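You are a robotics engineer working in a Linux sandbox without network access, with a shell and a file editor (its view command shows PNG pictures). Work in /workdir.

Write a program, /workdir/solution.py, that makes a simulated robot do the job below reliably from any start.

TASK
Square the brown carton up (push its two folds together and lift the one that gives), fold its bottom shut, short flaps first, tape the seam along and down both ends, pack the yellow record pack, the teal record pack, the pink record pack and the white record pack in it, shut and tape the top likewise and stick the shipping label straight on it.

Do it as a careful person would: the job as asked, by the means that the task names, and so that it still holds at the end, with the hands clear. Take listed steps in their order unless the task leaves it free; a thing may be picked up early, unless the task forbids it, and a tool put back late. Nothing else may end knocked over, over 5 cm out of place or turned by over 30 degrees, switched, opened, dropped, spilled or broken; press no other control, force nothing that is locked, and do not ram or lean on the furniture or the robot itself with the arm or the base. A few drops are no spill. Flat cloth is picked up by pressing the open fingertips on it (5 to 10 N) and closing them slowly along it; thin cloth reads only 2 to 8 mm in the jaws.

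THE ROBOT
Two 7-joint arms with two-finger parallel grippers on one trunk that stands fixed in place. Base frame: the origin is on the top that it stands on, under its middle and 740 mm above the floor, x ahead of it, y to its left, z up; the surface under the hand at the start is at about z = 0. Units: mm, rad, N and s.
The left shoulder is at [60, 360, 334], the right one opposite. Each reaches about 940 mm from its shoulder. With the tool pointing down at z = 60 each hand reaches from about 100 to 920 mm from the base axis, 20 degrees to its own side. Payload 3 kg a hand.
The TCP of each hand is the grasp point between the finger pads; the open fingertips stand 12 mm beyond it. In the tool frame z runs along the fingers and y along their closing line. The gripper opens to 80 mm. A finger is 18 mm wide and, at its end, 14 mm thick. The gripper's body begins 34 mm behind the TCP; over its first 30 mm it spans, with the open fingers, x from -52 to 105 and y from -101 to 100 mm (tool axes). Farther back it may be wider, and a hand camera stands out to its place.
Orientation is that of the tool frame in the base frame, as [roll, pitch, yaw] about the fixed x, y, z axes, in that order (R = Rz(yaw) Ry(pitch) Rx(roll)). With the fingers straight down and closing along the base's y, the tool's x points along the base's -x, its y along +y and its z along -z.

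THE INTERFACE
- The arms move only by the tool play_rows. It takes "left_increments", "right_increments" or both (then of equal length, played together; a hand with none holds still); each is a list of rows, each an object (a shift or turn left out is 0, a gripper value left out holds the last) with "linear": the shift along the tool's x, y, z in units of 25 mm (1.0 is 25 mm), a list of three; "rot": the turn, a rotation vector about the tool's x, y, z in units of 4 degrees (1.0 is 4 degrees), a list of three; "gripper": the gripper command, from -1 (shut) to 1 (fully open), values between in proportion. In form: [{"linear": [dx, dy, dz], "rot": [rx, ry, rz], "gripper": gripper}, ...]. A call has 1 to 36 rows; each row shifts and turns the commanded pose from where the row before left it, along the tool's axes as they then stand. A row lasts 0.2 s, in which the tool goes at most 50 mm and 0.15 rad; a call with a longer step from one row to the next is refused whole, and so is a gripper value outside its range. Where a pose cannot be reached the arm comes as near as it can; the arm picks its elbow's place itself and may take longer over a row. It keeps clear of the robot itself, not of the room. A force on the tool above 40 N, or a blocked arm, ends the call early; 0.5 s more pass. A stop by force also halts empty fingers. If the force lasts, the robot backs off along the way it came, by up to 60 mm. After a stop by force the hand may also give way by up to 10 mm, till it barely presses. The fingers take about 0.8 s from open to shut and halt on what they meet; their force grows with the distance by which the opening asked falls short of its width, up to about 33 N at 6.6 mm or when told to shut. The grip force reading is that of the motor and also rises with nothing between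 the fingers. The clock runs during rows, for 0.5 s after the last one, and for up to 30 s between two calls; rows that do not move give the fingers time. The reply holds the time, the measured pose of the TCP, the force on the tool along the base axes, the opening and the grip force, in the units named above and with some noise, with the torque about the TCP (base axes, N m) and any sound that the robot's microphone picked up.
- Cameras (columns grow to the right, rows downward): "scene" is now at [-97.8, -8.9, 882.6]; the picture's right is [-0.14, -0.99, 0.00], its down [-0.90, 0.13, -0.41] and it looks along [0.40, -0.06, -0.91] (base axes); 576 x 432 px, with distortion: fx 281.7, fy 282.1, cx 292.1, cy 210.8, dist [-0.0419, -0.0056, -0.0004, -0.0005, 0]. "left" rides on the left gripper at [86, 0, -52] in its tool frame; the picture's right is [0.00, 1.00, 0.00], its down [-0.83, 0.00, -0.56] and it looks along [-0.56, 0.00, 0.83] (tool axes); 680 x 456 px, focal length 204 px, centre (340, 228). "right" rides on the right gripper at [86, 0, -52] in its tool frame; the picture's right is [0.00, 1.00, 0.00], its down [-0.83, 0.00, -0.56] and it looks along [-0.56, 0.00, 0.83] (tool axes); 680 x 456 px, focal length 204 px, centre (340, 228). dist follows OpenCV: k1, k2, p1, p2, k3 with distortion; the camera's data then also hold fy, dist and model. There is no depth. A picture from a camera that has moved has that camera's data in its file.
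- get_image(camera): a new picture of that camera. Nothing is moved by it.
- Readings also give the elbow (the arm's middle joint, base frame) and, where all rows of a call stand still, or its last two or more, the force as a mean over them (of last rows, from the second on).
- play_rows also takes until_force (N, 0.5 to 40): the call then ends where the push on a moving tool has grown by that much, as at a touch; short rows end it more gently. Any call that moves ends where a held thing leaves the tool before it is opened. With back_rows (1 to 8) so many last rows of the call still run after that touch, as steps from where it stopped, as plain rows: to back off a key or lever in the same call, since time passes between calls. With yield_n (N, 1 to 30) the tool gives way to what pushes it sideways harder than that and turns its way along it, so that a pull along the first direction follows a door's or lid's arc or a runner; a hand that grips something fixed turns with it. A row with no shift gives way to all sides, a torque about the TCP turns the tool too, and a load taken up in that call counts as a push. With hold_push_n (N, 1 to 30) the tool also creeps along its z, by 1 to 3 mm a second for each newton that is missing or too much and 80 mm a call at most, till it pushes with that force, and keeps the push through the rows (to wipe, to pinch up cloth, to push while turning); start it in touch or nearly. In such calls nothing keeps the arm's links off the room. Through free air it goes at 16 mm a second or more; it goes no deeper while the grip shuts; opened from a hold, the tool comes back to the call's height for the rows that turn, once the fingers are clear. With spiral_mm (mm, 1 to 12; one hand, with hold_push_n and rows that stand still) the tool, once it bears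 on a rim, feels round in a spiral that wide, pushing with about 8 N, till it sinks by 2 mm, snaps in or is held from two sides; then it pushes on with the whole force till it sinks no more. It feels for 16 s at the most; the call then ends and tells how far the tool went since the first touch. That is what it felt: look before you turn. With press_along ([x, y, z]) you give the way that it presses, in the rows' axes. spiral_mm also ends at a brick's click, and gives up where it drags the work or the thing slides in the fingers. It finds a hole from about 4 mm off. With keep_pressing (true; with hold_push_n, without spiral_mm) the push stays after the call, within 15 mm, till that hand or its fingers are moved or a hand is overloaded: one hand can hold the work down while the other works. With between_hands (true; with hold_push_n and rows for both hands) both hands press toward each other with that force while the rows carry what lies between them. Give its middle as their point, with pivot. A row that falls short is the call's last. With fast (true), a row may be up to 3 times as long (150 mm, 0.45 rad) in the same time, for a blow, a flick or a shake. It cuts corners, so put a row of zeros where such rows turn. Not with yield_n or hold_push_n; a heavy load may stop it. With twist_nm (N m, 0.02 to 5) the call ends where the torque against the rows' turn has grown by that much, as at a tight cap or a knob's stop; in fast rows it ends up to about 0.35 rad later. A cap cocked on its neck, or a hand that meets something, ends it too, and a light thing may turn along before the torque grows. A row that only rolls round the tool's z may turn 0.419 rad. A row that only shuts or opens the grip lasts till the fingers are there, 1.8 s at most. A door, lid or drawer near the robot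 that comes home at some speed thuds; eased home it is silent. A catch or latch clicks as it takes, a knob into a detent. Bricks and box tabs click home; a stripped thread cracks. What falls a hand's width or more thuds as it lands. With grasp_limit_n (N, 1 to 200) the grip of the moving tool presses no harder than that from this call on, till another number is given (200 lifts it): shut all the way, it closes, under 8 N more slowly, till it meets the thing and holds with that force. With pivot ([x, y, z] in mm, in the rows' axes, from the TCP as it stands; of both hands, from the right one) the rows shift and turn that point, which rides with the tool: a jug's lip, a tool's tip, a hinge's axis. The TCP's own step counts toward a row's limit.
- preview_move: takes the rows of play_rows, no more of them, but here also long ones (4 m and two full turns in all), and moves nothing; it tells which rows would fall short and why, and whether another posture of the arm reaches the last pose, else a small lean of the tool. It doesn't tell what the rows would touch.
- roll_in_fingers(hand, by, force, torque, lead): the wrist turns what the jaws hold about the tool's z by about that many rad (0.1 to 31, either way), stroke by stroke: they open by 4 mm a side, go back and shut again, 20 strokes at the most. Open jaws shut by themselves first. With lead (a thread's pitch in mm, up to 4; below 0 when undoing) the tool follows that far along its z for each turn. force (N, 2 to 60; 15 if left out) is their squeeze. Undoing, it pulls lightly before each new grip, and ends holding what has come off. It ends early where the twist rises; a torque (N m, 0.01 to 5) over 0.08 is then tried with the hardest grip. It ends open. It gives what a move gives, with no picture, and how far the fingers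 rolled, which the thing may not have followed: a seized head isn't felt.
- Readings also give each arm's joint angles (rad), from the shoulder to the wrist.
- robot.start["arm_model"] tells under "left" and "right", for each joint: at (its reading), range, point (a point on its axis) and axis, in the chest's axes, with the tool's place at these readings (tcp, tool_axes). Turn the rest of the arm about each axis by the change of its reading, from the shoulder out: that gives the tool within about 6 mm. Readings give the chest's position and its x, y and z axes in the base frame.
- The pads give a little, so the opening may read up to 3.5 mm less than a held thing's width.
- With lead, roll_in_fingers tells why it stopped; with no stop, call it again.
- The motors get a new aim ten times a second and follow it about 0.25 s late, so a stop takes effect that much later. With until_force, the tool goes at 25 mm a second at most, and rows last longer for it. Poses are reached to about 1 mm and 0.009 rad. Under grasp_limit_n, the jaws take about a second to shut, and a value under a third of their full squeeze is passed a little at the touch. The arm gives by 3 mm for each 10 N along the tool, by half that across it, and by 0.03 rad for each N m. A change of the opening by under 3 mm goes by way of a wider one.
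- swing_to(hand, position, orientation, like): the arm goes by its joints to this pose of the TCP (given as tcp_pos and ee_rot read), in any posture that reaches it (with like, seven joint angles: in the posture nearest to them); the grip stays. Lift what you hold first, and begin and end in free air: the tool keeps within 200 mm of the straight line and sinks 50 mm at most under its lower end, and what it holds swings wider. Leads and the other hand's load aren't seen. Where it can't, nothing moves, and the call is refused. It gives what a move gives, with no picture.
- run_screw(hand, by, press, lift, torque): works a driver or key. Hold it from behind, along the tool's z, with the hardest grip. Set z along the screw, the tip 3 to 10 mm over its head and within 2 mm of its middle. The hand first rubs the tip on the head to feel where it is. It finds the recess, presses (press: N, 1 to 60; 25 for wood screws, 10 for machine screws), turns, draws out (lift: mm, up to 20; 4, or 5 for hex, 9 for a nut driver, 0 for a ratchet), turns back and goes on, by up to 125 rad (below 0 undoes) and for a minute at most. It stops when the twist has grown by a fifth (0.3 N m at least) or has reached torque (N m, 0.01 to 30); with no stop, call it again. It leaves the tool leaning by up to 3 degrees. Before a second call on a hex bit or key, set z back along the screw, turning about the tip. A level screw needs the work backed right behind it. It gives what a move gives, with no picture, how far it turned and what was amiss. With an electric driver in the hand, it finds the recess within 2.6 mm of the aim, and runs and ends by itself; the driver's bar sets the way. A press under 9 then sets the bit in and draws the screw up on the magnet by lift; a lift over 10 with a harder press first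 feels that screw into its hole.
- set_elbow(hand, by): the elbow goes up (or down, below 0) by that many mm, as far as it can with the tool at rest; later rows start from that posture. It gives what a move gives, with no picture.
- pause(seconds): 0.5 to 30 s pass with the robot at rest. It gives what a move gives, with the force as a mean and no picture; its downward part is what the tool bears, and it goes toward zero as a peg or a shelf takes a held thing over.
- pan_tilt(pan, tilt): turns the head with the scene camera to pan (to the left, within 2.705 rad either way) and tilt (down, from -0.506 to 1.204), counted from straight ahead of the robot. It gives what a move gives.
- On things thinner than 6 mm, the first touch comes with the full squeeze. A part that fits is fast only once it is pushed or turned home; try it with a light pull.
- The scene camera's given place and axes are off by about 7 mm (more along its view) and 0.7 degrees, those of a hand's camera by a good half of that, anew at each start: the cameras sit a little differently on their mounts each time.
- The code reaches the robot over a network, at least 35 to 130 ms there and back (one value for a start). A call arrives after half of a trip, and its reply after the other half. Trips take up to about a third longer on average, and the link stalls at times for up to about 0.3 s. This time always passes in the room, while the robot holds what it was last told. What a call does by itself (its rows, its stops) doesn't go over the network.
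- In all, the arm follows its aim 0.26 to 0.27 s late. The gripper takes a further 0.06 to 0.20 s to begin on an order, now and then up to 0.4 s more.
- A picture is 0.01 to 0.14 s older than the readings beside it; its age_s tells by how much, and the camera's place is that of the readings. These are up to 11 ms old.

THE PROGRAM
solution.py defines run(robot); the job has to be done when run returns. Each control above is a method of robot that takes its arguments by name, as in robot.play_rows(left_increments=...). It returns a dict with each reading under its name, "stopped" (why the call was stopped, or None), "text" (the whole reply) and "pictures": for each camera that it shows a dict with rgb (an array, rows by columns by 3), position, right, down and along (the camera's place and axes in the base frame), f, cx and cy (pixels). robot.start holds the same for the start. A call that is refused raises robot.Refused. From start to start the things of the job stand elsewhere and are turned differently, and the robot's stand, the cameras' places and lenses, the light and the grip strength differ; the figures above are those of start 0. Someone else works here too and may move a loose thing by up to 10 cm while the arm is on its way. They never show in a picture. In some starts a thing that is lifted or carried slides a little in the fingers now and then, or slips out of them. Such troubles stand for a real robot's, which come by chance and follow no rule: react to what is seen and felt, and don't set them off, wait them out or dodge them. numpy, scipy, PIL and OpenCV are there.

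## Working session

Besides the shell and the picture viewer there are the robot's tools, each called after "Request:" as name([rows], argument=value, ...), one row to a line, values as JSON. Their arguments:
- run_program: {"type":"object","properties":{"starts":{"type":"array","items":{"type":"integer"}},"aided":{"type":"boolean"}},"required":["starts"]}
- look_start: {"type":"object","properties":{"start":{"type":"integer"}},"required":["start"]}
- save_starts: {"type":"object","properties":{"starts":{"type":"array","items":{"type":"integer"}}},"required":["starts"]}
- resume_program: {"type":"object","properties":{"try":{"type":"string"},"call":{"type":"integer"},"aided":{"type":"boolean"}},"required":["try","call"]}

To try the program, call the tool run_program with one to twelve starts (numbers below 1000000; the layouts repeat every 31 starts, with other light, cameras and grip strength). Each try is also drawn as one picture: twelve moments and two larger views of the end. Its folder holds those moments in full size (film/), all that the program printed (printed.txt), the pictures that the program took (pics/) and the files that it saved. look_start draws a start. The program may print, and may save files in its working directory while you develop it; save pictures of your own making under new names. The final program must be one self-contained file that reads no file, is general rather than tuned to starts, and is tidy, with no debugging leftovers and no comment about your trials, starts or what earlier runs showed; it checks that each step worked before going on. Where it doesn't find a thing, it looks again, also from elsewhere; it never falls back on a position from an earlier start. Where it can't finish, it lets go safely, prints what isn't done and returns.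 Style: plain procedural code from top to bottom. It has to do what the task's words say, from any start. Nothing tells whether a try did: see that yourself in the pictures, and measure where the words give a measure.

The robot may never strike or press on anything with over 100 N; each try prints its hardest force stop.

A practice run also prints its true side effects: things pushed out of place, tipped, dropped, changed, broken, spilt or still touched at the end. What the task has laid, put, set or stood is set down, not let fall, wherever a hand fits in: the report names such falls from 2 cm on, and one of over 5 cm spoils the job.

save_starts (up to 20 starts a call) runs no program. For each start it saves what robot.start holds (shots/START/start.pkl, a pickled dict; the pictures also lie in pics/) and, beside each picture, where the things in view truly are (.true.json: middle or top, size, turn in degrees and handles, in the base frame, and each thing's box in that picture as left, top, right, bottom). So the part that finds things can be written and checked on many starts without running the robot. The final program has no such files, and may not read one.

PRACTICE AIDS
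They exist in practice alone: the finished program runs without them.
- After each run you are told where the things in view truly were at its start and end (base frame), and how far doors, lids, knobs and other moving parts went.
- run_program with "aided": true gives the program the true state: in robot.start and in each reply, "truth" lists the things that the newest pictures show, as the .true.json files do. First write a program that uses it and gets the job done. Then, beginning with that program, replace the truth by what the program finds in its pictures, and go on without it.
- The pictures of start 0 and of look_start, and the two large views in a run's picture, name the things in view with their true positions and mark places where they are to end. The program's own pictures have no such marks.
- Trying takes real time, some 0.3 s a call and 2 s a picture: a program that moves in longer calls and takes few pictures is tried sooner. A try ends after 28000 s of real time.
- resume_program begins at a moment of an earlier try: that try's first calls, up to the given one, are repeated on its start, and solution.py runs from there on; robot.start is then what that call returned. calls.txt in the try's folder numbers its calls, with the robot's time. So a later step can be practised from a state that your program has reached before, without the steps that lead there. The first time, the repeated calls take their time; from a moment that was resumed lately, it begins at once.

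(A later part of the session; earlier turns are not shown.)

```bash
cd /workdir; cat src/c_see.py
```

```text
# ---------------------------------------------------------------- pictures
# A colour is (brightness, red against green, green against blue) in logarithms, counted from the table's colour.

CAMERAS = (L, R, SCENE)
BLURS = (0.6, 1.2, 2.4, 4.8, 9.6)
COLOURS = dict(  # each with how much it may differ
    table=((0.1, 0, 0), (0.8, 0.07, 0.08)), card=((-0.4, 0.09, 0.08), (0.9, 0.08, 0.11)),
    yellow=((-0.1, 0.06, 0.6), (0.8, 0.12, 0.36)), teal=((-0.4, -0.6, -0.18), (0.9, 0.42, 0.2)),
    pink=((0, 0.28, -0.24), (0.8, 0.2, 0.16)), white=((0.3, -0.1, -0.18), (0.7, 0.1, 0.14)),
    black=((-1.3, -0.03, -0.08), (0.7, 0.25, 0.3)), slate=((-0.9, -0.14, -0.27), (0.7, 0.13, 0.17)),
    red=((-0.3, 0.75, -0.17), (0.9, 0.35, 0.2)), orange=((-0.3, 0.27, 0.45), (0.8, 0.15, 0.25)),
    steel=((-0.1, -0.12, -0.22), (1.2, 0.12, 0.16)))
MOUNTS = dict(error=np.zeros(18),  # for each camera, the shift and the turn (rad) by which its data are off
              spread=np.diag(np.kron((0.55, 0.55, 1), (5, 5, 9, 0.009, 0.009, 0.009)) ** 2))


def colours(rgb):
    red, green, blue = np.moveaxis(np.log(rgb + np.float32(8)), -1, 0)
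    return np.stack([(red + green + blue) / 3, red - green, green - blue], -1)


def columns(view):
    return 6 * CAMERAS.index(view['camera']) + np.arange(6)


def mount(view, errors):
    """Sets the camera's place and axes, allowing for the errors of its mount."""
    given, error = np.column_stack([view['right'], view['down'], view['along']]), errors[columns(view)]
    view.update(eye=view['position'] + given @ error[:3], axes=given @ Rotation.from_rotvec(error[3:]).as_matrix())


def bulge(view, squared):
    k1, k2 = view.get('dist', (0, 0))[:2]
    return 1 + (k1 + k2 * np.minimum(squared, 3)) * np.minimum(squared, 3)


def pixels(view, points):
    """Rows and columns in which the points show; those outside the picture come to lie on its border."""
    v = (points - view['eye']) @ view['axes']
    x, y = (v[..., k] / np.maximum(v[..., 2], 1e-3) for k in (0, 1))
    scale, (high, wide) = bulge(view, x * x + y * y), view['rgb'].shape[:2]
    return (np.clip(view['cy'] + view.get('fy', view['f']) * scale * y, 0, high - 1).astype(int),
            np.clip(view['cx'] + view['f'] * scale * x, 0, wide - 1).astype(int))


def rays(view, row, column):
    x, y = (column + 0.5 - view['cx']) / view['f'], (row + 0.5 - view['cy']) / view.get('fy', view['f'])
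    scale = np.ones_like(x)
    for _ in range(4):
        scale = bulge(view, (x * x + y * y) / scale ** 2)
    return unit(np.stack([x, y, scale], -1)) @ view['axes'].T


def first_hit(eye, directions, blocks):
    """How far rays go before they meet one of the boxes."""
    nearest = np.full(directions.shape[:-1], np.inf)
    for block in blocks:
        inward = np.linalg.inv(block['axes']).T
        pace = 1 / (directions @ inward + 1e-9)
        middle, half = (block['centre'] - eye) @ inward * pace, block['half'] * np.abs(pace)
        enter, leave = (middle - half).max(-1), (middle + half).min(-1)
        nearest = np.where((enter < leave) & (enter > 0), np.minimum(nearest, enter), nearest)
    return nearest


def shown(view, points, blur=0):
    """The colours at the points, blurred over about so many mm."""
    level = np.searchsorted(BLURS[:-1], 0.7 * blur * view['f'] / length(points - view['eye']))
    return view['colours'][(level, *pixels(view, points))] - STATE[view['camera'], 'table colour']


def in_sight(view, points):
    row, column = pixels(view, points)
    return view['free'][row // 4, column // 4] > length(points - view['eye']) - 10


def prepared(camera, picture):
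    """A picture with its colours, and with how far each ray goes before the robot hides the rest."""
    view = dict(picture, camera=camera)
    mount(view, MOUNTS['error'])
    view['colours'] = np.array([colours(cv2.GaussianBlur(np.float32(view['rgb']), None, blur)) for blur in BLURS])
    view['rays'] = rays(view, *np.mgrid[1.5:view['rgb'].shape[0]:4, 1.5:view['rgb'].shape[1]:4])
    free = first_hit(view['eye'], view['rays'], FIXED[1:3])
    for hand in (L, R):
        palm = moved_box(box((0, 0, -70), (44, 206, 78)), measured(hand))
        free = np.minimum(free, first_hit(view['eye'], view['rays'], [FOOT[hand], palm]))
        for centre, radius in zip(*balls(hand, joints(hand), opened(width(hand)))):
            ahead = view['rays'] @ (centre - view['eye'])
            hit = (ahead > 0) & (length(centre - view['eye']) ** 2 - ahead ** 2 < (1.2 * radius + 3) ** 2)
            free[hit] = np.minimum(free[hit], ahead[hit] - radius)
    view['free'] = view['past robot'] = np.pad(free[1:-1, 1:-1], 1)
    if (camera, 'table colour') not in STATE:
        table = np.array([(x, y, 0) for x in range(0, 600, 15) for y in range(-750, 400, 15)])
        STATE[camera, 'table colour'] = np.median(view['colours'][1][pixels(view, table[in_sight(view, table)])], 0)
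    return view


def look(*cameras):
    return [prepared(camera, STATE['robot'].get_image(camera=camera)['pictures'][camera]) for camera in cameras]


def likeness(seen, colour):
    usual, leeway = np.moveaxis(colour, -2, 0)
    return 1 / (1 + length((seen - usual) / leeway) ** 4 / 2)


def contrast(a, b):
    return length((a - b) / vec(0.3, 0.06, 0.08))


def mount_rows(view, points, normals):
    """How the places at which the points are seen move along the normals with the errors of the mounts."""
    result = np.zeros((len(points), 18))
    result[:, columns(view)] = np.hstack([normals @ view['axes'], np.cross(points - view['eye'], normals) @ view['axes']])
    return result


def dark_patch(view, point):
    """The ray to the middle of the dark patch that shows near the point, and the patch's size."""
    top, left = np.subtract(pixels(view, point), 65)
    _, seen, _, blurred, _ = view['colours'][:, top:top + 130, left:left + 130].sum(-1)
    row, column = np.add(np.unravel_index(blurred[45:85, 45:85].argmin(), (40, 40)), 45)
    dark = cv2.morphologyEx(np.uint8(seen < blurred[row, column] + 0.75), cv2.MORPH_OPEN, np.ones((9, 9)))
    _, patches, stats, centres = cv2.connectedComponentsWithStats(dark)
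    return rays(view, *centres[patches[row, column], ::-1] + (top, left)), stats[patches[row, column], -1]


def see_fingers(view):
    """Measures how a hand camera sits, if it shows the dark pads of the open fingers clearly."""
    p, axes = measured(view['camera'])
    pads = [p + axes @ vec(0, side * 45.4, 2.5) for side in (1, -1)]
    directions, sizes = zip(*(dark_patch(view, pad) for pad in pads))
    if max(sizes) > min(1.2 * min(sizes), 3200):
        return
    for pad, ray in zip(pads, directions):
        normals = frame(ray, axes[:, 1]).T[:2]
        slopes, spread = mount_rows(view, np.array([pad, pad]), normals), MOUNTS['spread']
        gain = spread @ slopes.T @ np.linalg.inv(slopes @ spread @ slopes.T + 0.2 * np.eye(2))
        MOUNTS['error'] = MOUNTS['error'] + gain @ (normals @ (pad - view['eye']) - slopes @ MOUNTS['error'])
        MOUNTS['spread'] = spread - gain @ slopes @ spread


# ---------------------------------------------------------------- fitting shapes to pictures
# A shape is a list of parts (edges, box or None).  An edge is a point, its direction, the normals of the face
# in front of it and of the face behind it, and the colour of the face in front.

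@lru_cache(None)
def box_edges(colour, size):
    edges, sides = [], np.vstack([np.eye(3), -np.eye(3)])
    for front, back in ((front, back) for front in sides for back in sides if front @ back == 0):
        along = np.cross(back, front)
        shares = np.linspace(-1, 1, 2 * round(abs(along @ size) / (4 + max(size) / 25)) + 1)[1::2]
        edges += [((front + back + share * along) * size / 2, along, front, back, *COLOURS[colour]) for share in shares]
    return np.array(edges)


def solid(colour, centre, size, axes=np.eye(3)):
    return placed(box_edges(colour, size), (vec(*centre), axes)), box(centre, size, axes)


def sheet(colour, centre, size, axes=np.eye(3)):
    edges = box_edges(colour, (*size, 0))
    return placed(edges[edges[:, 2, 2] > 0] * vec(1, 1, 1, 0, 1, 1)[:, None], (vec(*centre), axes)), None


def disc(colour, centre, normal, radius, count):
    spokes = rot(normal, np.arange(count) * 360 / count) @ frame(normal, X)[:, 0]
    return np.array([(centre + radius * out, np.cross(out, normal), normal, 0 * Z, *COLOURS[colour])
                     for out in spokes]), None


def drum(colour, centre, radius, thick):
    """The round face of a cylinder that stands along z."""
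    edges = []
    for out in rot(Z, np.arange(0, 360, 12)) @ X:
        for end in (Z, -Z):
            edges.append((centre + radius * out + thick / 2 * end, np.cross(end, out), out, end, *COLOURS[colour]))
            edges += [(centre + radius * out + share * thick * end, end, *rot(end, vec(6, -6)) @ out, *COLOURS[colour])
                      for share in (-0.4, -0.2, 0, 0.2, 0.4)]
    return np.array(edges), box(centre, (1.5 * radius, 1.5 * radius, thick))


def placed(edges, pose):
    result = np.broadcast_to(edges, pose[0].shape[:-1] + edges.shape).copy()
    result[..., :4, :] = edges[:, :4] @ pose[1].swapaxes(-1, -2)[..., None, :, :]
    result[..., 0, :] += pose[0][..., None, :]
    return result


def outline(view, edges):
    """Which of the edges are in sight and on an outline, and for these the way outward as the camera sees it."""
    v = unit(edges[..., 0, :] - view['eye'])
    along, front, back = np.einsum('...kj,...j->k...', edges[..., 1:4, :], v)
    chosen = (np.abs(along) < 0.94) & (front < -0.08) & (back >= -0.08)
    chosen[chosen] = in_sight(view, edges[..., 0, :][chosen])
    return chosen, unit(np.cross(edges[..., 1, :][chosen], v[chosen]))


def response(inside, outside, colour):
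    """From 0 to 1, how much two colours side by side look like the edge of a face of that colour."""
    step = contrast(inside, outside) ** 2
    return likeness(inside, colour) * step / (1 + step)


def rough_scores(edges, poses, views, leeway):
    """For each pose, how well the pictures show the edges within about leeway mm."""
    total, count = 0, len(edges) * len(views) / 12
    edges = placed(edges, poses)
    for view in views:
        chosen, out = outline(view, edges)
        points, colour = edges[..., 0, :][chosen], edges[..., 4:, :][chosen]
        inside, outside = (shown(view, points + side * leeway * out, leeway / 3) for side in (-1, 1))
        total += np.bincount(np.nonzero(chosen)[0], response(inside, outside, colour), len(edges)).astype(float)
        count += chosen.sum(1)
    return total / count


def matches(view, edges, blocks, reach):
    """The edges that should show, the ways outward, how far out each does show, and how clearly."""
    chosen, out = outline(view, edges)
    v = edges[chosen, 0] - view['eye']
    behind = first_hit(view['eye'], unit(v + 2 * out), blocks) - length(v)
    clear = behind > np.where(edges[chosen, 3].any(1), 15, -15)
    chosen, out, v = np.flatnonzero(chosen)[clear], out[clear], v[clear]
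    pitch = np.maximum(max(reach / 8, 0.5), 0.6 * length(v) / view['f'])[:, None]
    across = edges[chosen, :1] + (np.arange(-13.5, 14) * pitch)[..., None] * out[:, None]
    seen = shown(view, across, 0.7 * pitch)
    inside = sum(share * seen[:, 4 - k:23 - k] for k, share in enumerate((0.25, 0.25, 0.2, 0.2, 0.1)))
    outside = sum(share * seen[:, 5 + k:24 + k] for k, share in enumerate((0.25, 0.25, 0.2, 0.2, 0.1)))
    step = contrast(inside, outside)
    clarity = response(inside, outside, edges[chosen, None, 4:])[:, 1:-1]
    clarity *= (step[:, 1:-1] >= step[:, :-2]) & (step[:, 1:-1] >= step[:, 2:]) & in_sight(view, across[:, 5:22])
    clarity /= 1 + (np.arange(-8, 9) / 8) ** 2
    return chosen, out, (clarity.argmax(1) - 8) * pitch[:, 0], clarity.max(1), pitch[:, 0]


def fit(shape, posed, values, spreads, views, leeway):
    """Adjusts the values (two shifts, a turn and the shape's own) and the mounts till the edges lie where they show."""
    def edges_at(values):
        return placed(np.vstack([edges for edges, _ in shape(*values[3:])]), posed(values[:3]))

    count = len(values)
    start = now = np.hstack([values, MOUNTS['error']])
    known = np.linalg.inv(block_diag(np.diag(np.square(spreads)), MOUNTS['spread']))
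    for reach in leeway * vec(1.8, 1.2, 0.8, 0.5, 0.4):
        pose, edges = posed(now[:3]), edges_at(now[:count])
        blocks = [moved_box(block, pose) for _, block in shape(*now[3:count]) if block]
        changes = np.stack([edges_at(now[:count] + step)[:, 0] - edges[:, 0] for step in np.eye(count)], -1)
        found = []
        for view in views:
            mount(view, now[count:])
            chosen, out, *rest = matches(view, edges, blocks, reach)
            found.append((np.hstack([(out[:, None] @ changes[chosen])[:, 0], -mount_rows(view, edges[chosen, 0], out)]), *rest))
        slopes, offsets, clarity, pitch = map(np.concatenate, zip(*found))
        change = 0 * now
        for tolerance in (5, 3, 2, 1.5):
            agreed = clarity / (1 + ((offsets - slopes @ change) / pitch / tolerance) ** 4)
            weighted = slopes.T * agreed / (3 + 6 * pitch ** 2)
            spread = np.linalg.inv(known + weighted @ slopes)
            change = spread @ (weighted @ offsets + known @ (start - now))
        now = now + change
    return dict(pose=posed(now[:3]), values=now[:count], share=agreed.sum() / (len(agreed) + 15 * len(views)),
                mounts=dict(error=now[count:], spread=spread[count:, count:]))


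def moved_box(block, pose):
    return dict(centre=pose[0] + pose[1] @ block['centre'], half=block['half'], axes=pose[1] @ block['axes'])


def moved_shape(shape, pose):
    return [(placed(edges, pose), block and moved_box(block, pose)) for edges, block in shape]


def locate(name, shape, views, pose, reach=(120, 120, 36), leeway=12, own=(), plane=np.eye(3), spreads=None):
    """Finds a shape that has shifted and turned in a plane, within reach of the pose.

    own holds (value, spread) for each of the shape's arguments.
    """
    def posed(values):
        return pose[0] + values[..., :2] @ plane.T[:2], rot(plane[:, 2], values[..., 2]) @ pose[1]

    others = [block for thing, block in THINGS.items() if thing != name]
    for view in views:
        mount(view, MOUNTS['error'])
        view['free'] = np.minimum(view['past robot'], first_hit(view['eye'], view['rays'], others))
    expected, doubts = np.reshape(own, (-1, 2)).T
    edges = np.random.default_rng(0).permutation(np.vstack([edges for edges, _ in shape(*expected)]))
    pitch = vec(1, 1, 60 / length(np.cross(edges[:, 0], plane[:, 2] @ pose[1])).max()) * 1.2 * leeway
    grid = np.stack(np.meshgrid(*(np.arange(-k, k + 1) for k in np.round(reach / pitch))), -1).reshape(-1, 3)
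    for block in [] if own else others:
        grid = grid[gap(posed(grid * pitch)[0], 10, block) > 0]
    for count in (40, 120, 400):
        few = edges[:max(count, 300000 // len(grid))]
        parts = np.array_split(grid, len(grid) * len(few) // 30000 + 1)
        scores = np.hstack([rough_scores(few, posed(part * pitch), views, leeway) for part in parts])
        grid = grid[np.argsort(-scores)[:len(grid) // 10 + 100]]
    tried = [0 * Z]
    for candidate in grid:
        if len(tried) < 4 and np.abs(candidate - tried).max(1).min() > (len(tried) > 1):
            tried.append(candidate)
    fits = [fit(shape, posed, np.hstack([candidate * pitch, expected]), (*(spreads or 2 * pitch), *doubts), views, leeway)
            for candidate in tried]
    for found in fits:
        found['stayed'] = steps(pose, found['pose'], 25, 0.17) == 1
    return max(fits, key=lambda found: found['share'] * (1 + 0.08 * (found is fits[0]) + 0.2 * found['stayed']))


# ---------------------------------------------------------------- the shapes of the things

def pack_shape(colour):
    records = [disc('black', 16 * out + 14 * Z, out, 72, 20) for out in (Y, -Y)]
    return [solid(colour, 0 * Z, (184, 32, 184)), sheet('white', 92 * Z, (68, 24))] + records


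HANDLE, ROLL, ROLLER = vec(-88, -17, 0), vec(36.3, 10, 0), vec(141.3, -50.7, 0)  # the middles of the tape gun's parts


def gun_shape():
    """The tape gun's handle and the face of its roll, and then its other parts."""
    hidden = [disc(colour, ROLL - 24.5 * Z, -Z, radius, 30)[0] for colour, radius in (('orange', 53.7), ('red', 36.3))]
    return [solid('red', tuple(HANDLE), (128, 20.5, 26)), disc('orange', ROLL + 24.5 * Z, Z, 53.7, 48),
            disc('red', ROLL + 24.5 * Z, Z, 36.3, 20), disc('black', ROLLER + 25 * Z, Z, 12, 12),
            drum('orange', ROLL, 53.7, 49), solid('orange', (124, -12, 0), (84, 1, 48), rot(Z, -50)),
            sheet('steel', (12, -8, -29), (107, 55), rot(X, 180)),
            *((edges[edges[:, 0, 1] > 20], box((30, -10, -28), (140, 56, 2))) for edges in hidden)]


SHAPES = dict(
    leaflet=[solid('white', (0, 0, 135), (420, 3, 300), rot(X, -30))],
    gun=gun_shape(),
    carton=[solid('card', 6 * Z, (388, 388, 12))],
    yellow=pack_shape('yellow'), teal=pack_shape('teal'), pink=pack_shape('pink'),
    feeder=[solid('slate', (-29, 0, -38), (106, 114, 73)), sheet('white', 0 * Z, (114, 76))],
    white=pack_shape('white'))
BOUNDS = dict({name: shape[0][1] for name, shape in SHAPES.items() if name != 'carton'},
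              feeder=box((-26, 0, -38), (118, 120, 74)), gun=box(0 * Z, (306, 126, 30)))
LIES = dict(  # the origin's height, the heading give or take so much, and the share of the edges that has to show
    leaflet=(0, -90, 50, 0.4), gun=(29, 0, 80, 0.22), carton=(0, -90, 40, 0.15), feeder=(75, 180, 80, 0.3),
    **{name: (92, -90, 90, 0.24) for name in PACKS})


def tilted(lift, pitch, roll):
    """The pose of a gun with its handle over the origin and its lowest point so high above it."""
    axes = rot(Y, -pitch) @ rot(X, roll)
    lowest = min((edges[:, 0] @ axes[2]).min() for edges, _ in SHAPES['gun'])
    return (lift - lowest) * Z - axes @ HANDLE * (X + Y), axes


def label_shape(lift, pitch, roll):
    edges, _ = sheet('white', lift * Z, (114, 76), rot(Y, -pitch) @ rot(X, roll))
    return [(edges[edges[:, 0, 0] + edges[:, 0, 1] < 35], None)]  # the corner by which it is held is left out


def lying_shape(skew):
    axes = np.column_stack([X, Y, rot(Y, skew) @ Z])
    return [solid('card', (0, 0, 93.5 * cos(skew)), (215, 388, 184), axes)]


def upright_shape(height, skew, short, near, far):
    """The carton with its upper flaps at these angles; the origin lies in the middle of its rim."""
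    u, v = rot(Z, skew / 2) @ X, rot(Z, -skew / 2) @ Y
    parts = [solid('card', (0, 0, -height / 2), (215, 184, height - 2), np.column_stack([u, v, Z]))]
    for side, angle in ((1, far), (-1, near)):
        for hinge, along, wide, bend in ((side * 91.5 * v, side * u, 210, angle),
                                         (side * 107 * u - 4 * Z, -side * v, 174, short)):
            axes = frame(Z, along) @ rot(X, bend)
            parts.append(solid('card', hinge + 45 * axes[:, 2], (wide, 4, 90), axes))
    return parts


# ---------------------------------------------------------------- finding the things

def accept(name, found, least=0.17):
    """The pose of a fit, if enough of its edges show.  A clear fit also tells more about the cameras' mounts."""
    if found['share'] < least:
        raise Unseen('the %s is not seen' % name)
    if found['share'] > 0.3:
        MOUNTS.update(found['mounts'])
        MOUNTS['spread'] += np.diag(np.tile(np.repeat((0.1, 0.0003), 3), 3) ** 2)
    return found['pose']


def note(name, pose):
    PLACES[name] = pose
    if name in BOUNDS:
        THINGS[name] = moved_box(BOUNDS[name], pose)


def see(name, views, anywhere=False):
    """Finds a thing near its last place or anywhere on the table, and tells whether it has stayed in place."""
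    height, heading, turn, least = LIES[name]
    pose, reach = (vec(300, -180, height), rot(Z, heading)), (320, 620, turn)
    if not anywhere:
        pose, reach = PLACES[name], (120, 120, 30)
    found = locate(name, lambda: SHAPES[name], views, pose, reach, leeway=12 if height else 17)
    note(name, accept(name, found, least + 0.04 * anywhere))
    return found['stayed']


def red_ray(view):
    """The camera's place, and the way from there to where most of the tape gun's red shows."""
    ways = np.moveaxis(np.mgrid[-160:640:8, -1120:480:8, 45:46][..., 0], 0, -1) - view['eye']
    red = in_sight(view, view['eye'] + ways)
    red &= likeness(shown(view, view['eye'] + ways, 3), np.array(COLOURS['red'])) > 0.7
    others = [block for thing, block in THINGS.items() if thing not in ('gun', 'feeder', 'leaflet')]
    red &= first_hit(view['eye'], unit(ways), others) > length(ways) + 60
    amount = cv2.GaussianBlur(np.float32(red), None, 6, borderType=cv2.BORDER_CONSTANT)
    if amount.max() < 0.05:
        raise Unseen('the gun is not seen')
    return view['eye'], ways[np.unravel_index(amount.argmax(), amount.shape)]


def see_fallen_gun(views):
    """Finds the gun on either side or edge, with an end propped up, or on top of something."""
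    def located(rest, spreads):
        spot = eye + way * (holding(*tilted(*rest), (HANDLE, np.eye(3)))[0] - eye)[2] / way[2]
        return locate('gun', lambda *own: moved_shape(SHAPES['gun'], tilted(*own)), views,
                      (spot * (X + Y), np.eye(3)), (130, 130, 180), own=list(zip(rest, spreads)))

    eye, way = red_ray(views[0])
    tops = [0, 75] + [STATE['rim'][0][2] + 30] if 'rim' in STATE else [0]
    lying = [located((lift, 0, 0), (2 + lift / 15, 1 + lift / 30, 2 + lift / 30)) for lift in tops]
    others = [located((0, pitch, roll), (5, 7, 14)) for pitch in (-50, -33, -16, 3, 22) for roll in (0, 90, 180, -90)]
    lying, found = (max(fits, key=lambda found: found['share']) for fits in (lying, others))
    found = found if found['share'] > 1.1 * lying['share'] else lying
    note('gun', holding(*accept('gun', found, 0.22), tilted(*found['values'][3:])))


def see_table(views):
    found = locate('table', lambda: [sheet('table', 0 * Z, (700, 1300))], views, (vec(300, -180, 0), np.eye(3)),
                   reach=(200, 300, 0), leeway=14)
    middle, _ = accept('table', found, 0.1)
    STATE['table'] = middle + vec(350, -650, 0)  # its far right corner
    THINGS['wall'] = box(middle + vec(400, 0, 300), (100, 3000, 1500))


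def see_lying(views):
    """Finds the squared carton on its side, and tells whether it has stayed in place."""
    centre, u = STATE['lying']
    found = locate('carton', lying_shape, views, (centre - 94 * Z, frame(Z, u)), leeway=14, own=[(8, 6)])
    middle, axes = accept('carton', found)
    if abs(found['values'][3]) > 22:
        raise Trouble('the carton has not stayed square')
    STATE['lying'] = middle + 94 * Z, axes[:, 0]
    return found['stayed']


def see_upright(views, other_flaps=()):
    """Finds the upright carton, whose flaps may also stand in other ways, and tells whether it has stayed in place."""
    def located(flaps):
        skew = (0, 7) if flaps[0] < 80 and not top_up(rim) else (0, 1)
        return locate('carton', lambda *own: upright_shape(rim[2], *own), views, (rim, frame(Z, u)),
                      own=[skew] + [(angle, 2 if angle > 80 else 7) for angle in flaps])

    rim, u = STATE['rim']
    fits = {flaps: located(flaps) for flaps in {STATE['flaps'], *other_flaps}}
    flaps = max(fits, key=lambda flaps: fits[flaps]['share'])
    middle, axes = accept('carton', fits[flaps])
    STATE.update(rim=(middle, axes[:, 0]), flaps=flaps)
    return fits[flaps]['stayed']


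def see_held(name, grip):
    """The right hand's pose in the frame of the thing that it holds, which may have slid between the fingers.

    Little shows of a pack, so it counts as turned only where that fits the picture clearly better.
    """
    (p, axes), back, views = measured(R), (-grip[0], np.eye(3)), look(R)
    shape = moved_shape(SHAPES[name][:4], back)
    along, margin = (1, 0.08) if name in PACKS else (12, 0)
    slid, swung = (locate(name, lambda: shape, views, (p, axes @ grip[1].T), vec(along, 12, turn), leeway=5,
                          plane=axes @ rot(X, 90), spreads=(along / 4, 3, turn / 3)) for turn in (1, 18))
    origin, turned = (swung if swung['share'] > slid['share'] + margin else slid)['pose']
    return grip[0] + (p - origin) @ turned, turned.T @ axes


def see_label(views, middle, free, held):
    """The middle of the label, which lies about level near that place, and the angle by which it is turned."""
    found = locate('label', label_shape, views, (middle, frame(Z, free)), reach=(45, 45, 35), leeway=9,
                   own=[(4, 4), (0, 4), (7, 5)] if held else [(0, 0.1)] * 3)
    seen, axes = accept('label', found)
    return seen, wrapped(azimuth(axes[:, 0]) - azimuth(free))


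def share_of(colour, views, points):
    """The share of the points in sight that show this colour."""
    seen = np.vstack([shown(view, points[in_sight(view, points)], 2) for view in views])
    like, card = (likeness(seen, np.array(COLOURS[name])) for name in (colour, 'card'))
    return np.sum(like > np.maximum(card, 0.3)) / max(len(seen), 1)
```

View /workdir/runs/089_start161/film.png

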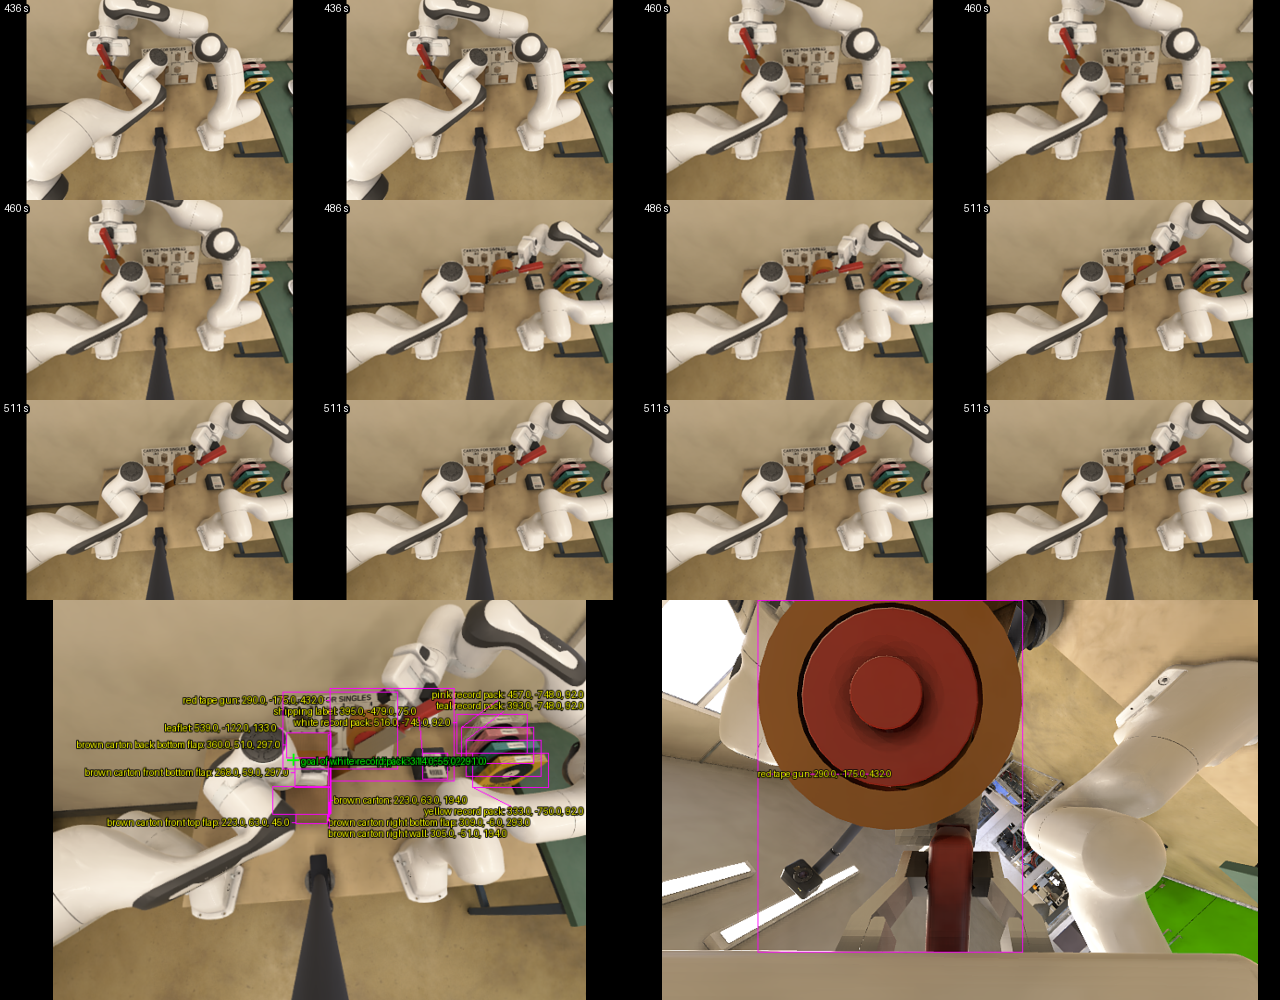

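```bash
cd /workdir; grep ^TX runs/088*/log.txt | tail -32; for r in 078_start161 075_start137 087_start200; do echo $r; grep -n "attempt/tape " runs/$r/log.txt | sed -n '8,17p' | cut -c1-150; done
```

```text
TX (-128, -60, 2) roller -128.5 -58.8 F 0.2 0.1 0.1 M -0.11 w22.1 gun[0. 0. 0.] box2,2,-0 
TX (-119, -60, 2) roller -120.0 -59.6 F -0.1 -0.0 -0.1 M -0.10 w22.1 gun[ 0. -0.  0.] box2,2,-0 
TX (-116, -60, 2) roller -118.1 -59.7 F -1.5 -0.3 -0.1 M 0.21 w22.2 gun[1. 1. 0.] box2,2,-0 
TX (-113, -60, 2) roller -117.8 -59.5 F -2.9 -0.3 0.1 M 0.46 w22.2 gun[0. 0. 1.] box2,2,-0 
TX (-110, -60, 2) roller -115.6 -59.4 F -3.9 0.2 0.1 M 0.64 w22.0 gun[ 1.  1. -0.] box2,1,-0 rip
TX (-110, -45, 2) roller -115.4 -44.6 F -3.6 0.1 -0.2 M 0.55 w22.0 gun[0. 1. 0.] box2,1,-0 
TX (-110, -30, 2) roller -115.3 -30.0 F -3.6 0.2 -0.2 M 0.53 w22.0 gun[-0.  0.  0.] box2,1,-0 
TX (-110, -15, 2) roller -115.1 -14.8 F -3.6 0.4 0.0 M 0.55 w22.0 gun[ 0.  0. -0.] box2,1,-0 
TX (-110, -3, 2) roller -114.8 -3.2 F -3.0 0.2 0.8 M 0.53 w22.0 gun[-0.  1.  0.] box2,1,-0 
TX (-110, 5, 2) roller -110.3 5.9 F -0.7 0.1 2.5 M 0.02 w22.0 gun[1. 1. 0.] box2,1,-0 
TX (-88, 9, 0) roller -88.0 12.3 F -1.0 0.5 8.1 M -0.18 w22.0 gun[ 1. -0.  1.] box2,1,-0 snap, rip
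TX (-20, 8, 22) roller -21.5 11.4 F -0.7 -0.1 8.5 M 0.37 w22.0 gun[1. 1. 0.] box3,1,-1 rip, rip
TX (70, 7, 51) roller 69.4 8.7 F -0.2 -0.1 4.9 M 0.48 w22.0 gun[ 1.  1. -1.] box3,1,-1 rip, rip, rip
TX (105, 7, 51) roller 104.1 8.6 F -0.0 0.0 6.1 M 0.48 w22.0 gun[ 0.  1. -1.] box3,1,-1 rip
TX (113, 7, 51) roller 116.0 5.4 F 1.8 -0.0 2.9 M -0.30 w21.8 gun[ 0.  0. -1.] box3,1,-1 
TX (122, 5, 51) roller 124.8 2.9 F 0.2 0.4 0.2 M -0.24 w21.8 gun[ 1. -0. -1.] box3,1,-1 
TX (126, -2, 51) roller 126.2 -1.7 F -0.1 -0.0 0.3 M -0.29 w21.8 gun[-0.  1. -0.] box3,1,-0 
TX (124, -10, 51) roller 124.6 -9.8 F -0.1 0.0 0.4 M -0.26 w21.8 gun[ 1.  0. -1.] box3,1,-0 
TX (120, -11, 51) roller 122.6 -11.9 F 2.4 -0.4 0.1 M -0.64 w21.8 gun[0. 0. 0.] box3,1,-0 
TX (116, -12, 51) roller 118.8 -12.9 F 3.3 -0.3 0.4 M -0.72 w22.4 gun[ 1. -1. -0.] box3,1,-0 
TX (116, -24, 51) roller 118.4 -25.1 F 2.7 0.0 0.4 M -0.73 w22.4 gun[ 1. -2. -0.] box3,1,-0 
TX (116, -36, 51) roller 118.0 -37.2 F 2.6 -0.1 0.1 M -0.67 w22.7 gun[ 2. -1. -1.] box3,1,-0 
TX (112, -36, 51) roller 115.8 -37.4 F 3.8 -0.5 0.5 M -0.77 w22.8 gun[ 2. -2. -1.] box3,1,-0 
TX (112, -48, 51) roller 115.1 -49.3 F 3.6 -0.1 0.4 M -0.81 w22.8 gun[ 2. -2. -1.] box3,1,-0 
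TX (108, -48, 51) roller 112.1 -49.3 F 4.1 -0.1 0.4 M -0.83 w23.5 gun[ 3. -3.  0.] box3,1,-0 snap, rip
TX (108, -60, 51) roller 112.0 -61.4 F 3.7 -0.2 0.5 M -0.83 w23.8 gun[ 3. -3.  0.] box2,1,-0 
TX (108, -72, 51) roller 111.2 -72.3 F 5.9 0.2 2.2 M -0.59 w23.8 gun[ 2. -3. -1.] box2,1,-0 
TX (108, -100, 51) roller 109.2 -98.9 F 6.3 1.1 2.3 M -0.29 w22.7 gun[ 2. -1. -0.] box-13,8,8 
078_start161
152:#225 465 attempt/tape r(299,-171,451) F(1,0,2) w22   {'heard': 'rip, rip, rip'}
153:#226 471 attempt/tape r(298,-183,380) F(-1,-2,-3) w23   
154:#227 473 attempt/tape r(299,-173,388) F(0,-1,-4) w23   
155:#228 475 attempt/tape r(294,-221,454) F(0,0,-4) w22   
156:#229 477 attempt/tape l(233,123,383) F(0,0,0) w80   
285:#422 894 attempt/tape r(321,219,334) F(0,0,-5) w22   
288:#424 895 attempt/tape r(322,206,335) F(0,0,-3) w22   
289:#425 898 attempt/tape r(321,189,336) F(0,4,-4) w22   {'heard': 'rip'}
290:#426 904 attempt/tape r(322,173,407) F(0,1,4) w22   {'heard': 'rip, rip'}
291:#427 907 attempt/tape l(227,52,236) F(0,0,0) w80   
075_start137
153:#222 440 attempt/tape l(228,61,313) F(0,2,8) w80   
155:#224 445 attempt/tape r(315,34,493) F(0,0,1) w22   {'heard': 'rip, rip'}
156:#225 450 attempt/tape r(298,-174,450) F(0,1,-1) w22   {'heard': 'rip, rip, rip'}
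157:#226 456 attempt/tape r(298,-186,381) F(0,-3,-4) w23   
158:#227 458 attempt/tape r(299,-176,389) F(0,-1,-4) w23   
159:#228 460 attempt/tape r(299,-171,392) F(0,-1,-4) w23   
160:#229 462 attempt/tape r(299,-166,395) F(0,-3,-4) w23   {'heard': 'snap'}
161:#230 464 attempt/tape r(294,-225,454) F(0,0,-4) w23   
162:#231 465 attempt/tape l(233,120,380) F(0,-1,-1) w80   
292:#417 841 attempt/tape   {'MISSED': [0.3, -0.0, -0.3, 0.0, 0.0, -0.0, -0.0]}
087_start200
176:#264 513 attempt/tape l(229,65,313) F(0,1,5) w80   
178:#266 518 attempt/tape r(318,37,492) F(0,0,2) w22   {'heard': 'rip, rip'}
180:#268 525 attempt/tape r(295,-171,449) F(0,-1,1) w22   {'heard': 'rip, rip, rip'}
181:#269 531 attempt/tape r(292,-182,378) F(0,-5,-3) w22   {'heard': 'rip, rip'}
182:#270 533 attempt/tape r(293,-172,387) F(0,-4,-4) w22   
183:#271 535 attempt/tape r(294,-166,391) F(0,-5,-4) w22   
184:#272 537 attempt/tape r(294,-161,394) F(0,-4,-4) w22   
185:#273 539 attempt/tape r(295,-156,398) F(0,-6,-3) w22   {'heard': 'snap'}
186:#274 541 attempt/tape r(287,-219,453) F(0,0,-4) w22   
187:#275 543 attempt/tape l(238,125,383) F(0,0,0) w80   
```

```bash
cd /workdir/dev; cat ev.py; cat tf.py; cat fake.py | head -80; cat all.sh; cat off2.py
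```

```text
import sys, pickle, json, time, types, glob, os
import rec
src = lambda *n: '\n'.join(open('/workdir/src/%s.py' % k).read() for k in n)
open('/tmp/evsrc%d.py' % os.getpid(), 'w').write(src('a_base', 'b_arm', 'c_see', 'd_job'))
exec(compile(src('a_base', 'b_arm', 'c_see', 'd_job'), '/tmp/evsrc%d.py' % os.getpid(), 'exec'))
z = open('/workdir/src/z_dev.py').read(); exec(z[z.index('def true_upright'):z.index('def dev_look')])
np.set_printoptions(legacy="1.25", precision=1, suppress=True, linewidth=200)
M0 = dict(MOUNTS)
def begin(s):
    d = pickle.load(open(f'/workdir/shots/{s}/start.pkl', 'rb')); STATE.clear(); THINGS.clear(); LOAD.clear(); MOUNTS.update(M0)
    STATE.update(robot=types.SimpleNamespace(start=d), readings=d); T = {}
    for c in CAMERAS: T.update({t['name']: t for t in json.load(open(f'/workdir/shots/{s}/pics/000_{c}.true.json'))['things']})
    return d, T
def draw(view, parts, pose, im=None, reach=5):
    im = view['rgb'][:, :, ::-1].copy() if im is None else im
    edges = placed(np.vstack([e for e, _ in parts]), pose); ch, out, off, cl, _ = matches(view, edges, [moved_box(b, pose) for _, b in parts if b], reach)
    for r, c, k in zip(*pixels(view, edges[ch, 0]), cl): cv2.circle(im, (int(c), int(r)), 1, (0, 255, 0) if k > .5 else (0, 255, 255) if k > .25 else (255, 0, 255), -1)
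    return im
def masked(view):
    im = view['rgb'][:, :, ::-1].copy(); m = np.repeat(np.repeat(np.isfinite(view['past robot']), 4, 0), 4, 1); im[m] = im[m] * (1, .75, .6); return im
def montage(ims, cols, sc=1, f='/tmp/m.png'):
    out = []
    for r in ims:
        im = np.zeros((456, 680, 3), 'u1'); im[:r.shape[0], :r.shape[1]] = r; out.append(cv2.resize(im[:400], None, fx=sc, fy=sc, interpolation=cv2.INTER_AREA))
    out += [out[0] * 0] * (-len(out) % cols); cv2.imwrite(f, np.vstack([np.hstack(out[k:k + cols]) for k in range(0, len(out), cols)]))
def survey_views(run):
    d, T = begin(int(run.split('start')[1]))
    for c in (L, R): see_fingers(prepared(c, d['pictures'][c]))
    V = [prepared(c, d['pictures'][c]) for c in CAMERAS]
    for f in rec.files(run)[:3]:
        r = rec.load(f); STATE['readings'] = r['r']; V.append(prepared(r['cam'], r['pic'])); T.update(r['truth'])
    return V, T
def tpose(t, z=0, dy=0): return vec(*t['centre'][:2], z), rot(Z, t['yaw'] + dy)
def fit_at(name, shape, views, pose, own=(), sp=(.5, .5, .3), leeway=8):
    for view in views:
        mount(view, MOUNTS['error']); view['free'] = np.minimum(view['past robot'], first_hit(view['eye'], view['rays'], [b for n, b in THINGS.items() if n != name]))
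    e, s = np.reshape(own, (-1, 2)).T
    return fit(shape, lambda v: (pose[0] + vec(*v[:2], 0), rot(Z, v[2]) @ pose[1]), np.hstack([0, 0, 0, e]), (*sp, *s), views, leeway)
def colour_samples(C, views, parts, pose):
    for view in views:
        edges = placed(np.vstack([e for e, _ in parts]), pose); ch, out, off, cl, pitch = matches(view, edges, [moved_box(b, pose) for _, b in parts if b], 5)
        seen = shown(view, edges[ch, 0] - 3 * pitch[:, None] * out, 1.2 * pitch)
        for c, s in zip(edges[ch, 4], seen): C.setdefault(next(n for n in COLOURS if np.allclose(COLOURS[n][0], c)), []).append(s)
def colour_report(C):
    for n, a in C.items(): print(n, len(a), *[np.percentile(np.array(a)[:, k], (10, 50, 90)).round(2).tolist() for k in range(3)])
def restore_rec(f):
    r = rec.load(f)
    for d, k in ((STATE, 'state'), (THINGS, 'things'), (PLACES, 'places'), (MOUNTS, 'mounts'), (LOAD, 'load'), (AIM, 'aim')): d.clear(); d.update(r[k])
    STATE['readings'] = r['r']; return r, prepared(r['cam'], r['pic'])
def tagged(pattern, tag):
    idx = pickle.load(open('/tmp/tags.pkl', 'rb')) if os.path.exists('/tmp/tags.pkl') else {}; F = sorted(glob.glob(f'/workdir/runs/{pattern}/rec_*.pkl'))
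    if any(f not in idx for f in F): idx.update({f: pickle.load(open(f, 'rb'))['tag'] for f in F if f not in idx}); pickle.dump(idx, open('/tmp/tags.pkl', 'wb'))
    return [f for f in F if re.search(tag, idx[f])]
"""tf.py PATTERNS: grip force and press forces per taping"""
from ev import *
out=[]
for d in sorted(sum((glob.glob('/workdir/runs/'+p) for p in sys.argv[1:]),[])):
    run=d.split('/')[-1]; Ls=open(d+'/log.txt').read().split('\n')
    for f in tagged(run,'tape/see_held'):
        r=pickle.load(open(f,'rb')); n=int(f[-7:-4])
        T=[l for l in Ls if re.match(r'#\d+ \d+ (attempt/)?tape r\(',l) and n<int(l[1:].split()[0])<n+30]
        if len(T)<6: continue
        F=lambda k:[int(v) for v in re.search(r'F\((.*?)\)',T[k])[1].split(',')]
        w=lambda k:re.search(r' w(\d+)',T[k])[1]; rip=lambda k:'r'*T[k].count('rip')+'S'*T[k].count('snap')
        out.append((r['r']['right_grasp_force'],'%s%s L%d %s T%d,%d %s R%d w%s %s'%(run.replace('_start',':'),'bt'[top_up(r['state']['rim'][0])],F(1)[1],rip(2),F(3)[2]+4,F(4)[2]+4,rip(4),-F(5)[1],w(5),rip(5))))
print('\n'.join(' | '.join('%.0f %-38s'%o for o in sorted(out)[k::32]) for k in range(32)))
class Fake:
    """Kinematic stand-in for the robot, for offline checks."""
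    class Refused(Exception): pass
    def __init__(s, n):
        r = pickle.load(open(f'/workdir/shots/{n%31}/start.pkl', 'rb')); s.q = {h: np.array(r[h + '_joint angles']) for h in (L, R)}; s.w = {L: 80., R: 80.}; s.t = 0; s.hist = []
        s.start = s.reply(); s.worst = {}
    def reply(s):
        r = dict(time_s=s.t, stopped=None)
        for h in (L, R):
            O, M = chain(h, s.q[h]); r.update({h + '_tcp_pos': O[6], h + '_ee_rot': Rot.from_matrix(M[6]).as_euler('xyz'), h + '_ft_force': [0, 0, 0], h + '_wrist_torque': [0, 0, 0], h + '_width': s.w[h], h + '_joint angles': s.q[h]})
        return r
    def check(s):
        B = {h: balls(h, s.q[h], s.w[h]) for h in (L, R)}; v = {'arms': apart(*B[L], *B[R])}
        for h in (L, R):
            c, r = B[h]; v['lim' + h[0]] = np.minimum(s.q[h] - LO, HI - s.q[h]).min() * 100; v['own' + h[0]] = apart(c[:NW], r[:NW], c[-10:], r[-10:])
            for b in room(): v[h[0] + ':' + b['name']] = gap(c[NF:-4], r[NF:-4], b).min()
        ld = S['load'].get(R)
        if ld is not None:
            p, Q = tool(R, s.q[R]); c = p + ld[:, :3] @ Q.T
            if ld is PACKLOAD: v['30-tilt'] = 30 - np.degrees(np.arccos(min(1, -Q[2, 2])))
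            for b in room():
                if b['name'] != 'table': v['load:' + b['name']] = gap(c, ld[:, 3], b).min() + 8
            v['load:L'] = apart(c, ld[:, 3], *B[L])
        for k in v: s.worst[k] = min(s.worst.get(k, 1e9), v[k])
    def report(s):
        out = ' '.join('%s=%.0f' % kv for kv in s.worst.items() if kv[1] < 15); s.worst = {}; return out
    def play_rows(s, **kw):
        hs = [h for h in (L, R) if h + '_increments' in kw]; P = {}
        for h in hs: O, M = chain(h, s.q[h]); P[h] = O[6], M[6]
        for k in range(len(kw[hs[0] + '_increments'])):
            for h in hs:
                row = kw[h + '_increments'][k]; p, Q = P[h]; g = .5 if 'until_force' in kw else 1
                new = p + Q @ vec(*row['linear']) * 25, Q @ Rot.from_rotvec(np.radians(vec(*row['rot']) * 4)).as_matrix()
                s.q[h] = trace(h, s.q[h], [P[h], new])[-1, 0]; P[h] = new
                if 'gripper' in row: s.w[h] = 40 * row['gripper'] + 40
            s.t += .2
            if k % 2 == 0: s.check()
        s.t += .6; s.check(); s.hist.append((dict(s.q), room())); return s.reply()
    def swing_to(s, hand, position, orientation, like):
        for q in np.linspace(s.q[hand], like, 9)[1:]: s.q[hand] = q; s.check()
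        s.t += 2.5; s.hist.append((dict(s.q), room())); return s.reply()
    def set_elbow(s, hand, by):
        h = hand; p, Q = tool(h, s.q[h])
        for _ in range(60):
            qs = ik(h, p, Q, n=600, margin=.05); qs = qs[np.abs(qs - s.q[h]).max(1) < .25]
            if len(qs): s.q[h] = qs[np.argmax(chain(h, qs)[0][:, 3, 2])]
        s.t += 3; s.check(); return s.reply()
    def pause(s, seconds): return s.reply()
    def get_image(s, camera): return {'pictures': {camera: None}}
def fake(n):
    f = Fake(n); init(f); load(n); S['load'] = {}; return f
def quiet():
    global log
    log = lambda *a: None
#!/bin/bash
# all.sh a-b [starts]: offline check of job steps a..b (0 survey,1-4 park,5 square,6 stand,7 seal,8 gun,9 turn,10 splay,11-18 stow+check,19 seal,20 gun,21 label,22 check)
cd /workdir/dev; export OMP_NUM_THREADS=1; r=$1; shift; S=(${@:-$(seq 0 25)}); h=$((${#S[@]}/2))
python3 off2.py $r ${S[@]:0:$h} > /tmp/o1.txt 2>&1 & python3 off2.py $r ${S[@]:$h} > /tmp/o2.txt 2>&1; wait; cat /tmp/o1.txt /tmp/o2.txt | cut -c1-260
import json, sys, builtins
sys.path.insert(0, '/workdir/dev')
for _f in ('a_base', 'b_arm', 'c_truth', 'd_job', 'z_dev'): exec(compile(open('/workdir/src/%s.py' % _f).read(), '/workdir/src/%s.py' % _f, 'exec'))
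print = builtins.print
GUNS = {0:(154,-582,10),1:(142,-627,-3),2:(222,-617,6),3:(198,-688,13),4:(216,-628,12),5:(165,-617,-7),6:(148,-583,-19),7:(108,-598,-2),8:(167,-594,7),9:(142,-557,-1),10:(163,-579,14),11:(175,-669,0),21:(150,-660,0),25:(158,-598,-2),12:(204,-643,-2),13:(226,-593,0),14:(145,-534,9),15:(138,-606,-20),16:(251,-610,1),17:(150,-646,-8),18:(153,-514,-2),19:(149,-540,-6),20:(180,-508,-4),23:(135,-638,-7),22:(161,-616,14)}
OUT = []
def log(*a):
    if 'COST' in str(a[0]) and float(a[0].split()[1]) > .8: OUT.append('%s:c%s' % (a[1], a[0].split()[1]))
    elif 'Traceback' in str(a[0]) or 'Error' in str(a[0]): print(*a)
class Fake:
    class Refused(Exception): pass
    def __init__(s, n):
        r = pickle.load(open(f'/workdir/shots/{n%31}/start.pkl', 'rb')); s.q = {h: np.array(r[h + '_joint angles']) for h in (L, R)}; s.w = {L: 80., R: 80.}; s.t = 0; s.worst = {}
        s.start = s.reply()
        s.start['truth'] = [t for c in ['scene','left','right'] for t in json.load(open(f'/workdir/shots/{n%31}/pics/000_{c}.true.json'))['things']]
        g = GUNS.get(n, GUNS[25]); s.start['truth'].append(dict(name='red tape gun', centre=[*g[:2], 29], yaw=g[2]))
    def reply(s, stopped=None):
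        r = dict(time_s=s.t, stopped=stopped, heard='rip, snap'); w = where()
        for h in (L, R):
            p, Q = tool(h, s.q[h]); wd = s.w[h] or (30 if 'take_pack' in w else 22 if 'take_gun' in w else 0)
            fz = 5 if 'label' in w else 9.5 if h == L else (0 if 'tape' in w and p[2] < STATE['rim'][0][2] + 150 else 5)
            r.update({h + '_tcp_pos': p, h + '_ee_rot': Rotation.from_matrix(Q).as_euler('xyz'), h + '_ft_force': [0, -8 * SIGN[h], fz], h + '_width': wd, h + '_joint angles': s.q[h]})
        return r
    def check(s):
        body = BODY.copy(); B = {}; v = {}
        for h in (L, R):
            body[:6, 2] = BODY[:6, 2] - np.sign(BODY[:6, 2]) * (40 - s.w[h] / 2); B[h] = c, r = balls(h, s.q[h], body)
            v['lim' + h[0]] = np.minimum(s.q[h] - LOWEST, HIGHEST - s.q[h]).min() * 200; v['own' + h[0]] = apart(c[:30], r[:30], c[-10:], r[-10:])
            for n, b in [*zip(('post', 'foot', 'bracket', 'table'), FIXED), *THINGS.items()]: v[h[0] + '-' + n] = gap(c[6:-4], r[6:-4], b).min()
        v['arms'] = apart(*B[L], *B[R])
        if R in LOAD:
            ld = LOAD[R]; p, Q = tool(R, s.q[R]); c = p + ld[:, :3] @ Q.T
            for n, b in [('post', FIXED[0]), *THINGS.items()]: v['load-' + n] = gap(c, ld[:, 3], b).min() + 12
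            if 'lay_label' not in where(): v['load-L'] = apart(c, ld[:, 3], *B[L]) + 8
        w = where().split('/')[0]
        for k in v:
            if v[k] < s.worst.get((w, k), (7,))[0]: s.worst[w, k] = v[k], dict(s.q), room()
    def play_rows(s, **kw):
        hs = [h for h in (L, R) if h + '_increments' in kw]; P = {h: tool(h, s.q[h]) for h in hs}; n = len(kw[hs[0] + '_increments'])
        for k in range(n if 'until_force' not in kw else int(n * (.5 if len(hs) == 2 else .65))):
            for h in hs:
                row = kw[h + '_increments'][k]; p, Q = P[h]
                new = p + Q @ vec(*row['linear']) * 25, Q @ Rotation.from_rotvec(np.radians(vec(*row['rot']) * 4)).as_matrix()
                s.q[h] = trace(h, s.q[h], [P[h], new])[-1, 0]; P[h] = new
                if 'gripper' in row: s.w[h] = 40 * row['gripper'] + 40
            s.t += .2
            if k % 3 == 0: s.check()
        s.t += .6; s.check(); return s.reply("row's line" if 'until_force' in kw else None)
    def swing_to(s, hand, position, orientation, like):
        for q in np.linspace(s.q[hand], like, 7)[1:]: s.q[hand] = q; s.check()
        s.t += 2.5; return s.reply()
    def set_elbow(s, hand, by):
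        qs = postures(hand, tool(hand, s.q[hand]))
        for _ in range(60):
            near = qs[np.abs(qs - s.q[hand]).max(1) < .3]
            if len(near): s.q[hand] = near[np.argmax(links(hand, near)[0][:, 3, 2])]
        s.t += 3; s.check(); return s.reply()
    def get_image(s, camera): return {'pictures': {camera: None}}
def fake(n):
    for d in (STATE, AIM, LOAD, THINGS, PLACES, DEV['truth'], OUT): d.clear()
    DEV['fake'] = 1; DEV['table'] = json.load(open('/workdir/dev/tables.json'))[str(n)]; return Fake(n)
def views(items, out='/tmp/m.png', vs=((0, 90), (20, 25), (180, 15)), sc=.42):
    from model import draw
    cv2.imwrite(out, np.vstack([np.hstack([draw([np.column_stack(balls(h, q)) for h, q in qs.items()], [dict(c=b['centre'], h=b['half'], Q=b['axes'], name='', col=(120,160,200) if b['half'][1] < 700 else (200,220,230)) for b in boxes if b['half'][2] < 400], az, el, c=(250, -50, 250), sc=sc, size=(500, 380)) for az, el in vs]) for qs, boxes in items]))

import os
os.makedirs('/tmp/snap', exist_ok=True)
_src = open('/workdir/src/b_arm.py').read(); _s = _src[_src.index('def strain'):_src.index('def ranked')].replace('def strain', 'def parts')
exec(_s[:_s.index('    return (np.exp')] + '    return dict(palm=palm, slack=slack*100, arm=arm, own=own, stretch=stretch*100, inward=inward)\n')
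def restore(n, a):
    f = fake(n); keep(f.start); STATE.update(robot=f, readings=f.start); AIM.update({h: measured(h) for h in (L, R)})
    if a:
        ds = pickle.load(open(f'/tmp/snap/{n}_{a}.pkl', 'rb')); f.q, f.w = ds[5:]
        for d, v in zip((STATE, AIM, LOAD, THINGS, PLACES), ds): d.update(v)
    return f
def part(n, a=0, b=99):
    f = restore(n, a)
    for k, (what, step, args) in list(enumerate(job()))[a:b + 1]:
        try: step(*args)
        except Trouble as e: OUT.append('STOP %d %s' % (k, e)); break
        pickle.dump([{k: v for k, v in STATE.items() if k != 'robot'}, AIM, LOAD, THINGS, PLACES, f.q, f.w], open(f'/tmp/snap/{n}_{k+1}.pkl', 'wb'))
    return f
HUSH = {'l-table': 4, 'r-gun': 3}
if __name__ == '__main__' and sys.argv[0].endswith('off2.py'):
    a, b = map(int, sys.argv[1].split('-'))
    for n in map(int, sys.argv[2:]):
        t = time.time()
        try: f = part(n, a, b)
        except FileNotFoundError: continue
        w = ['%s:%s=%d' % (*k, v[0]) for k, v in f.worst.items() if v[0] < HUSH.get(k[1], 99)]
        if w or OUT: print(n, 't%d cpu%d' % (f.t, time.time() - t), *OUT, '|', *w, flush=True)
```

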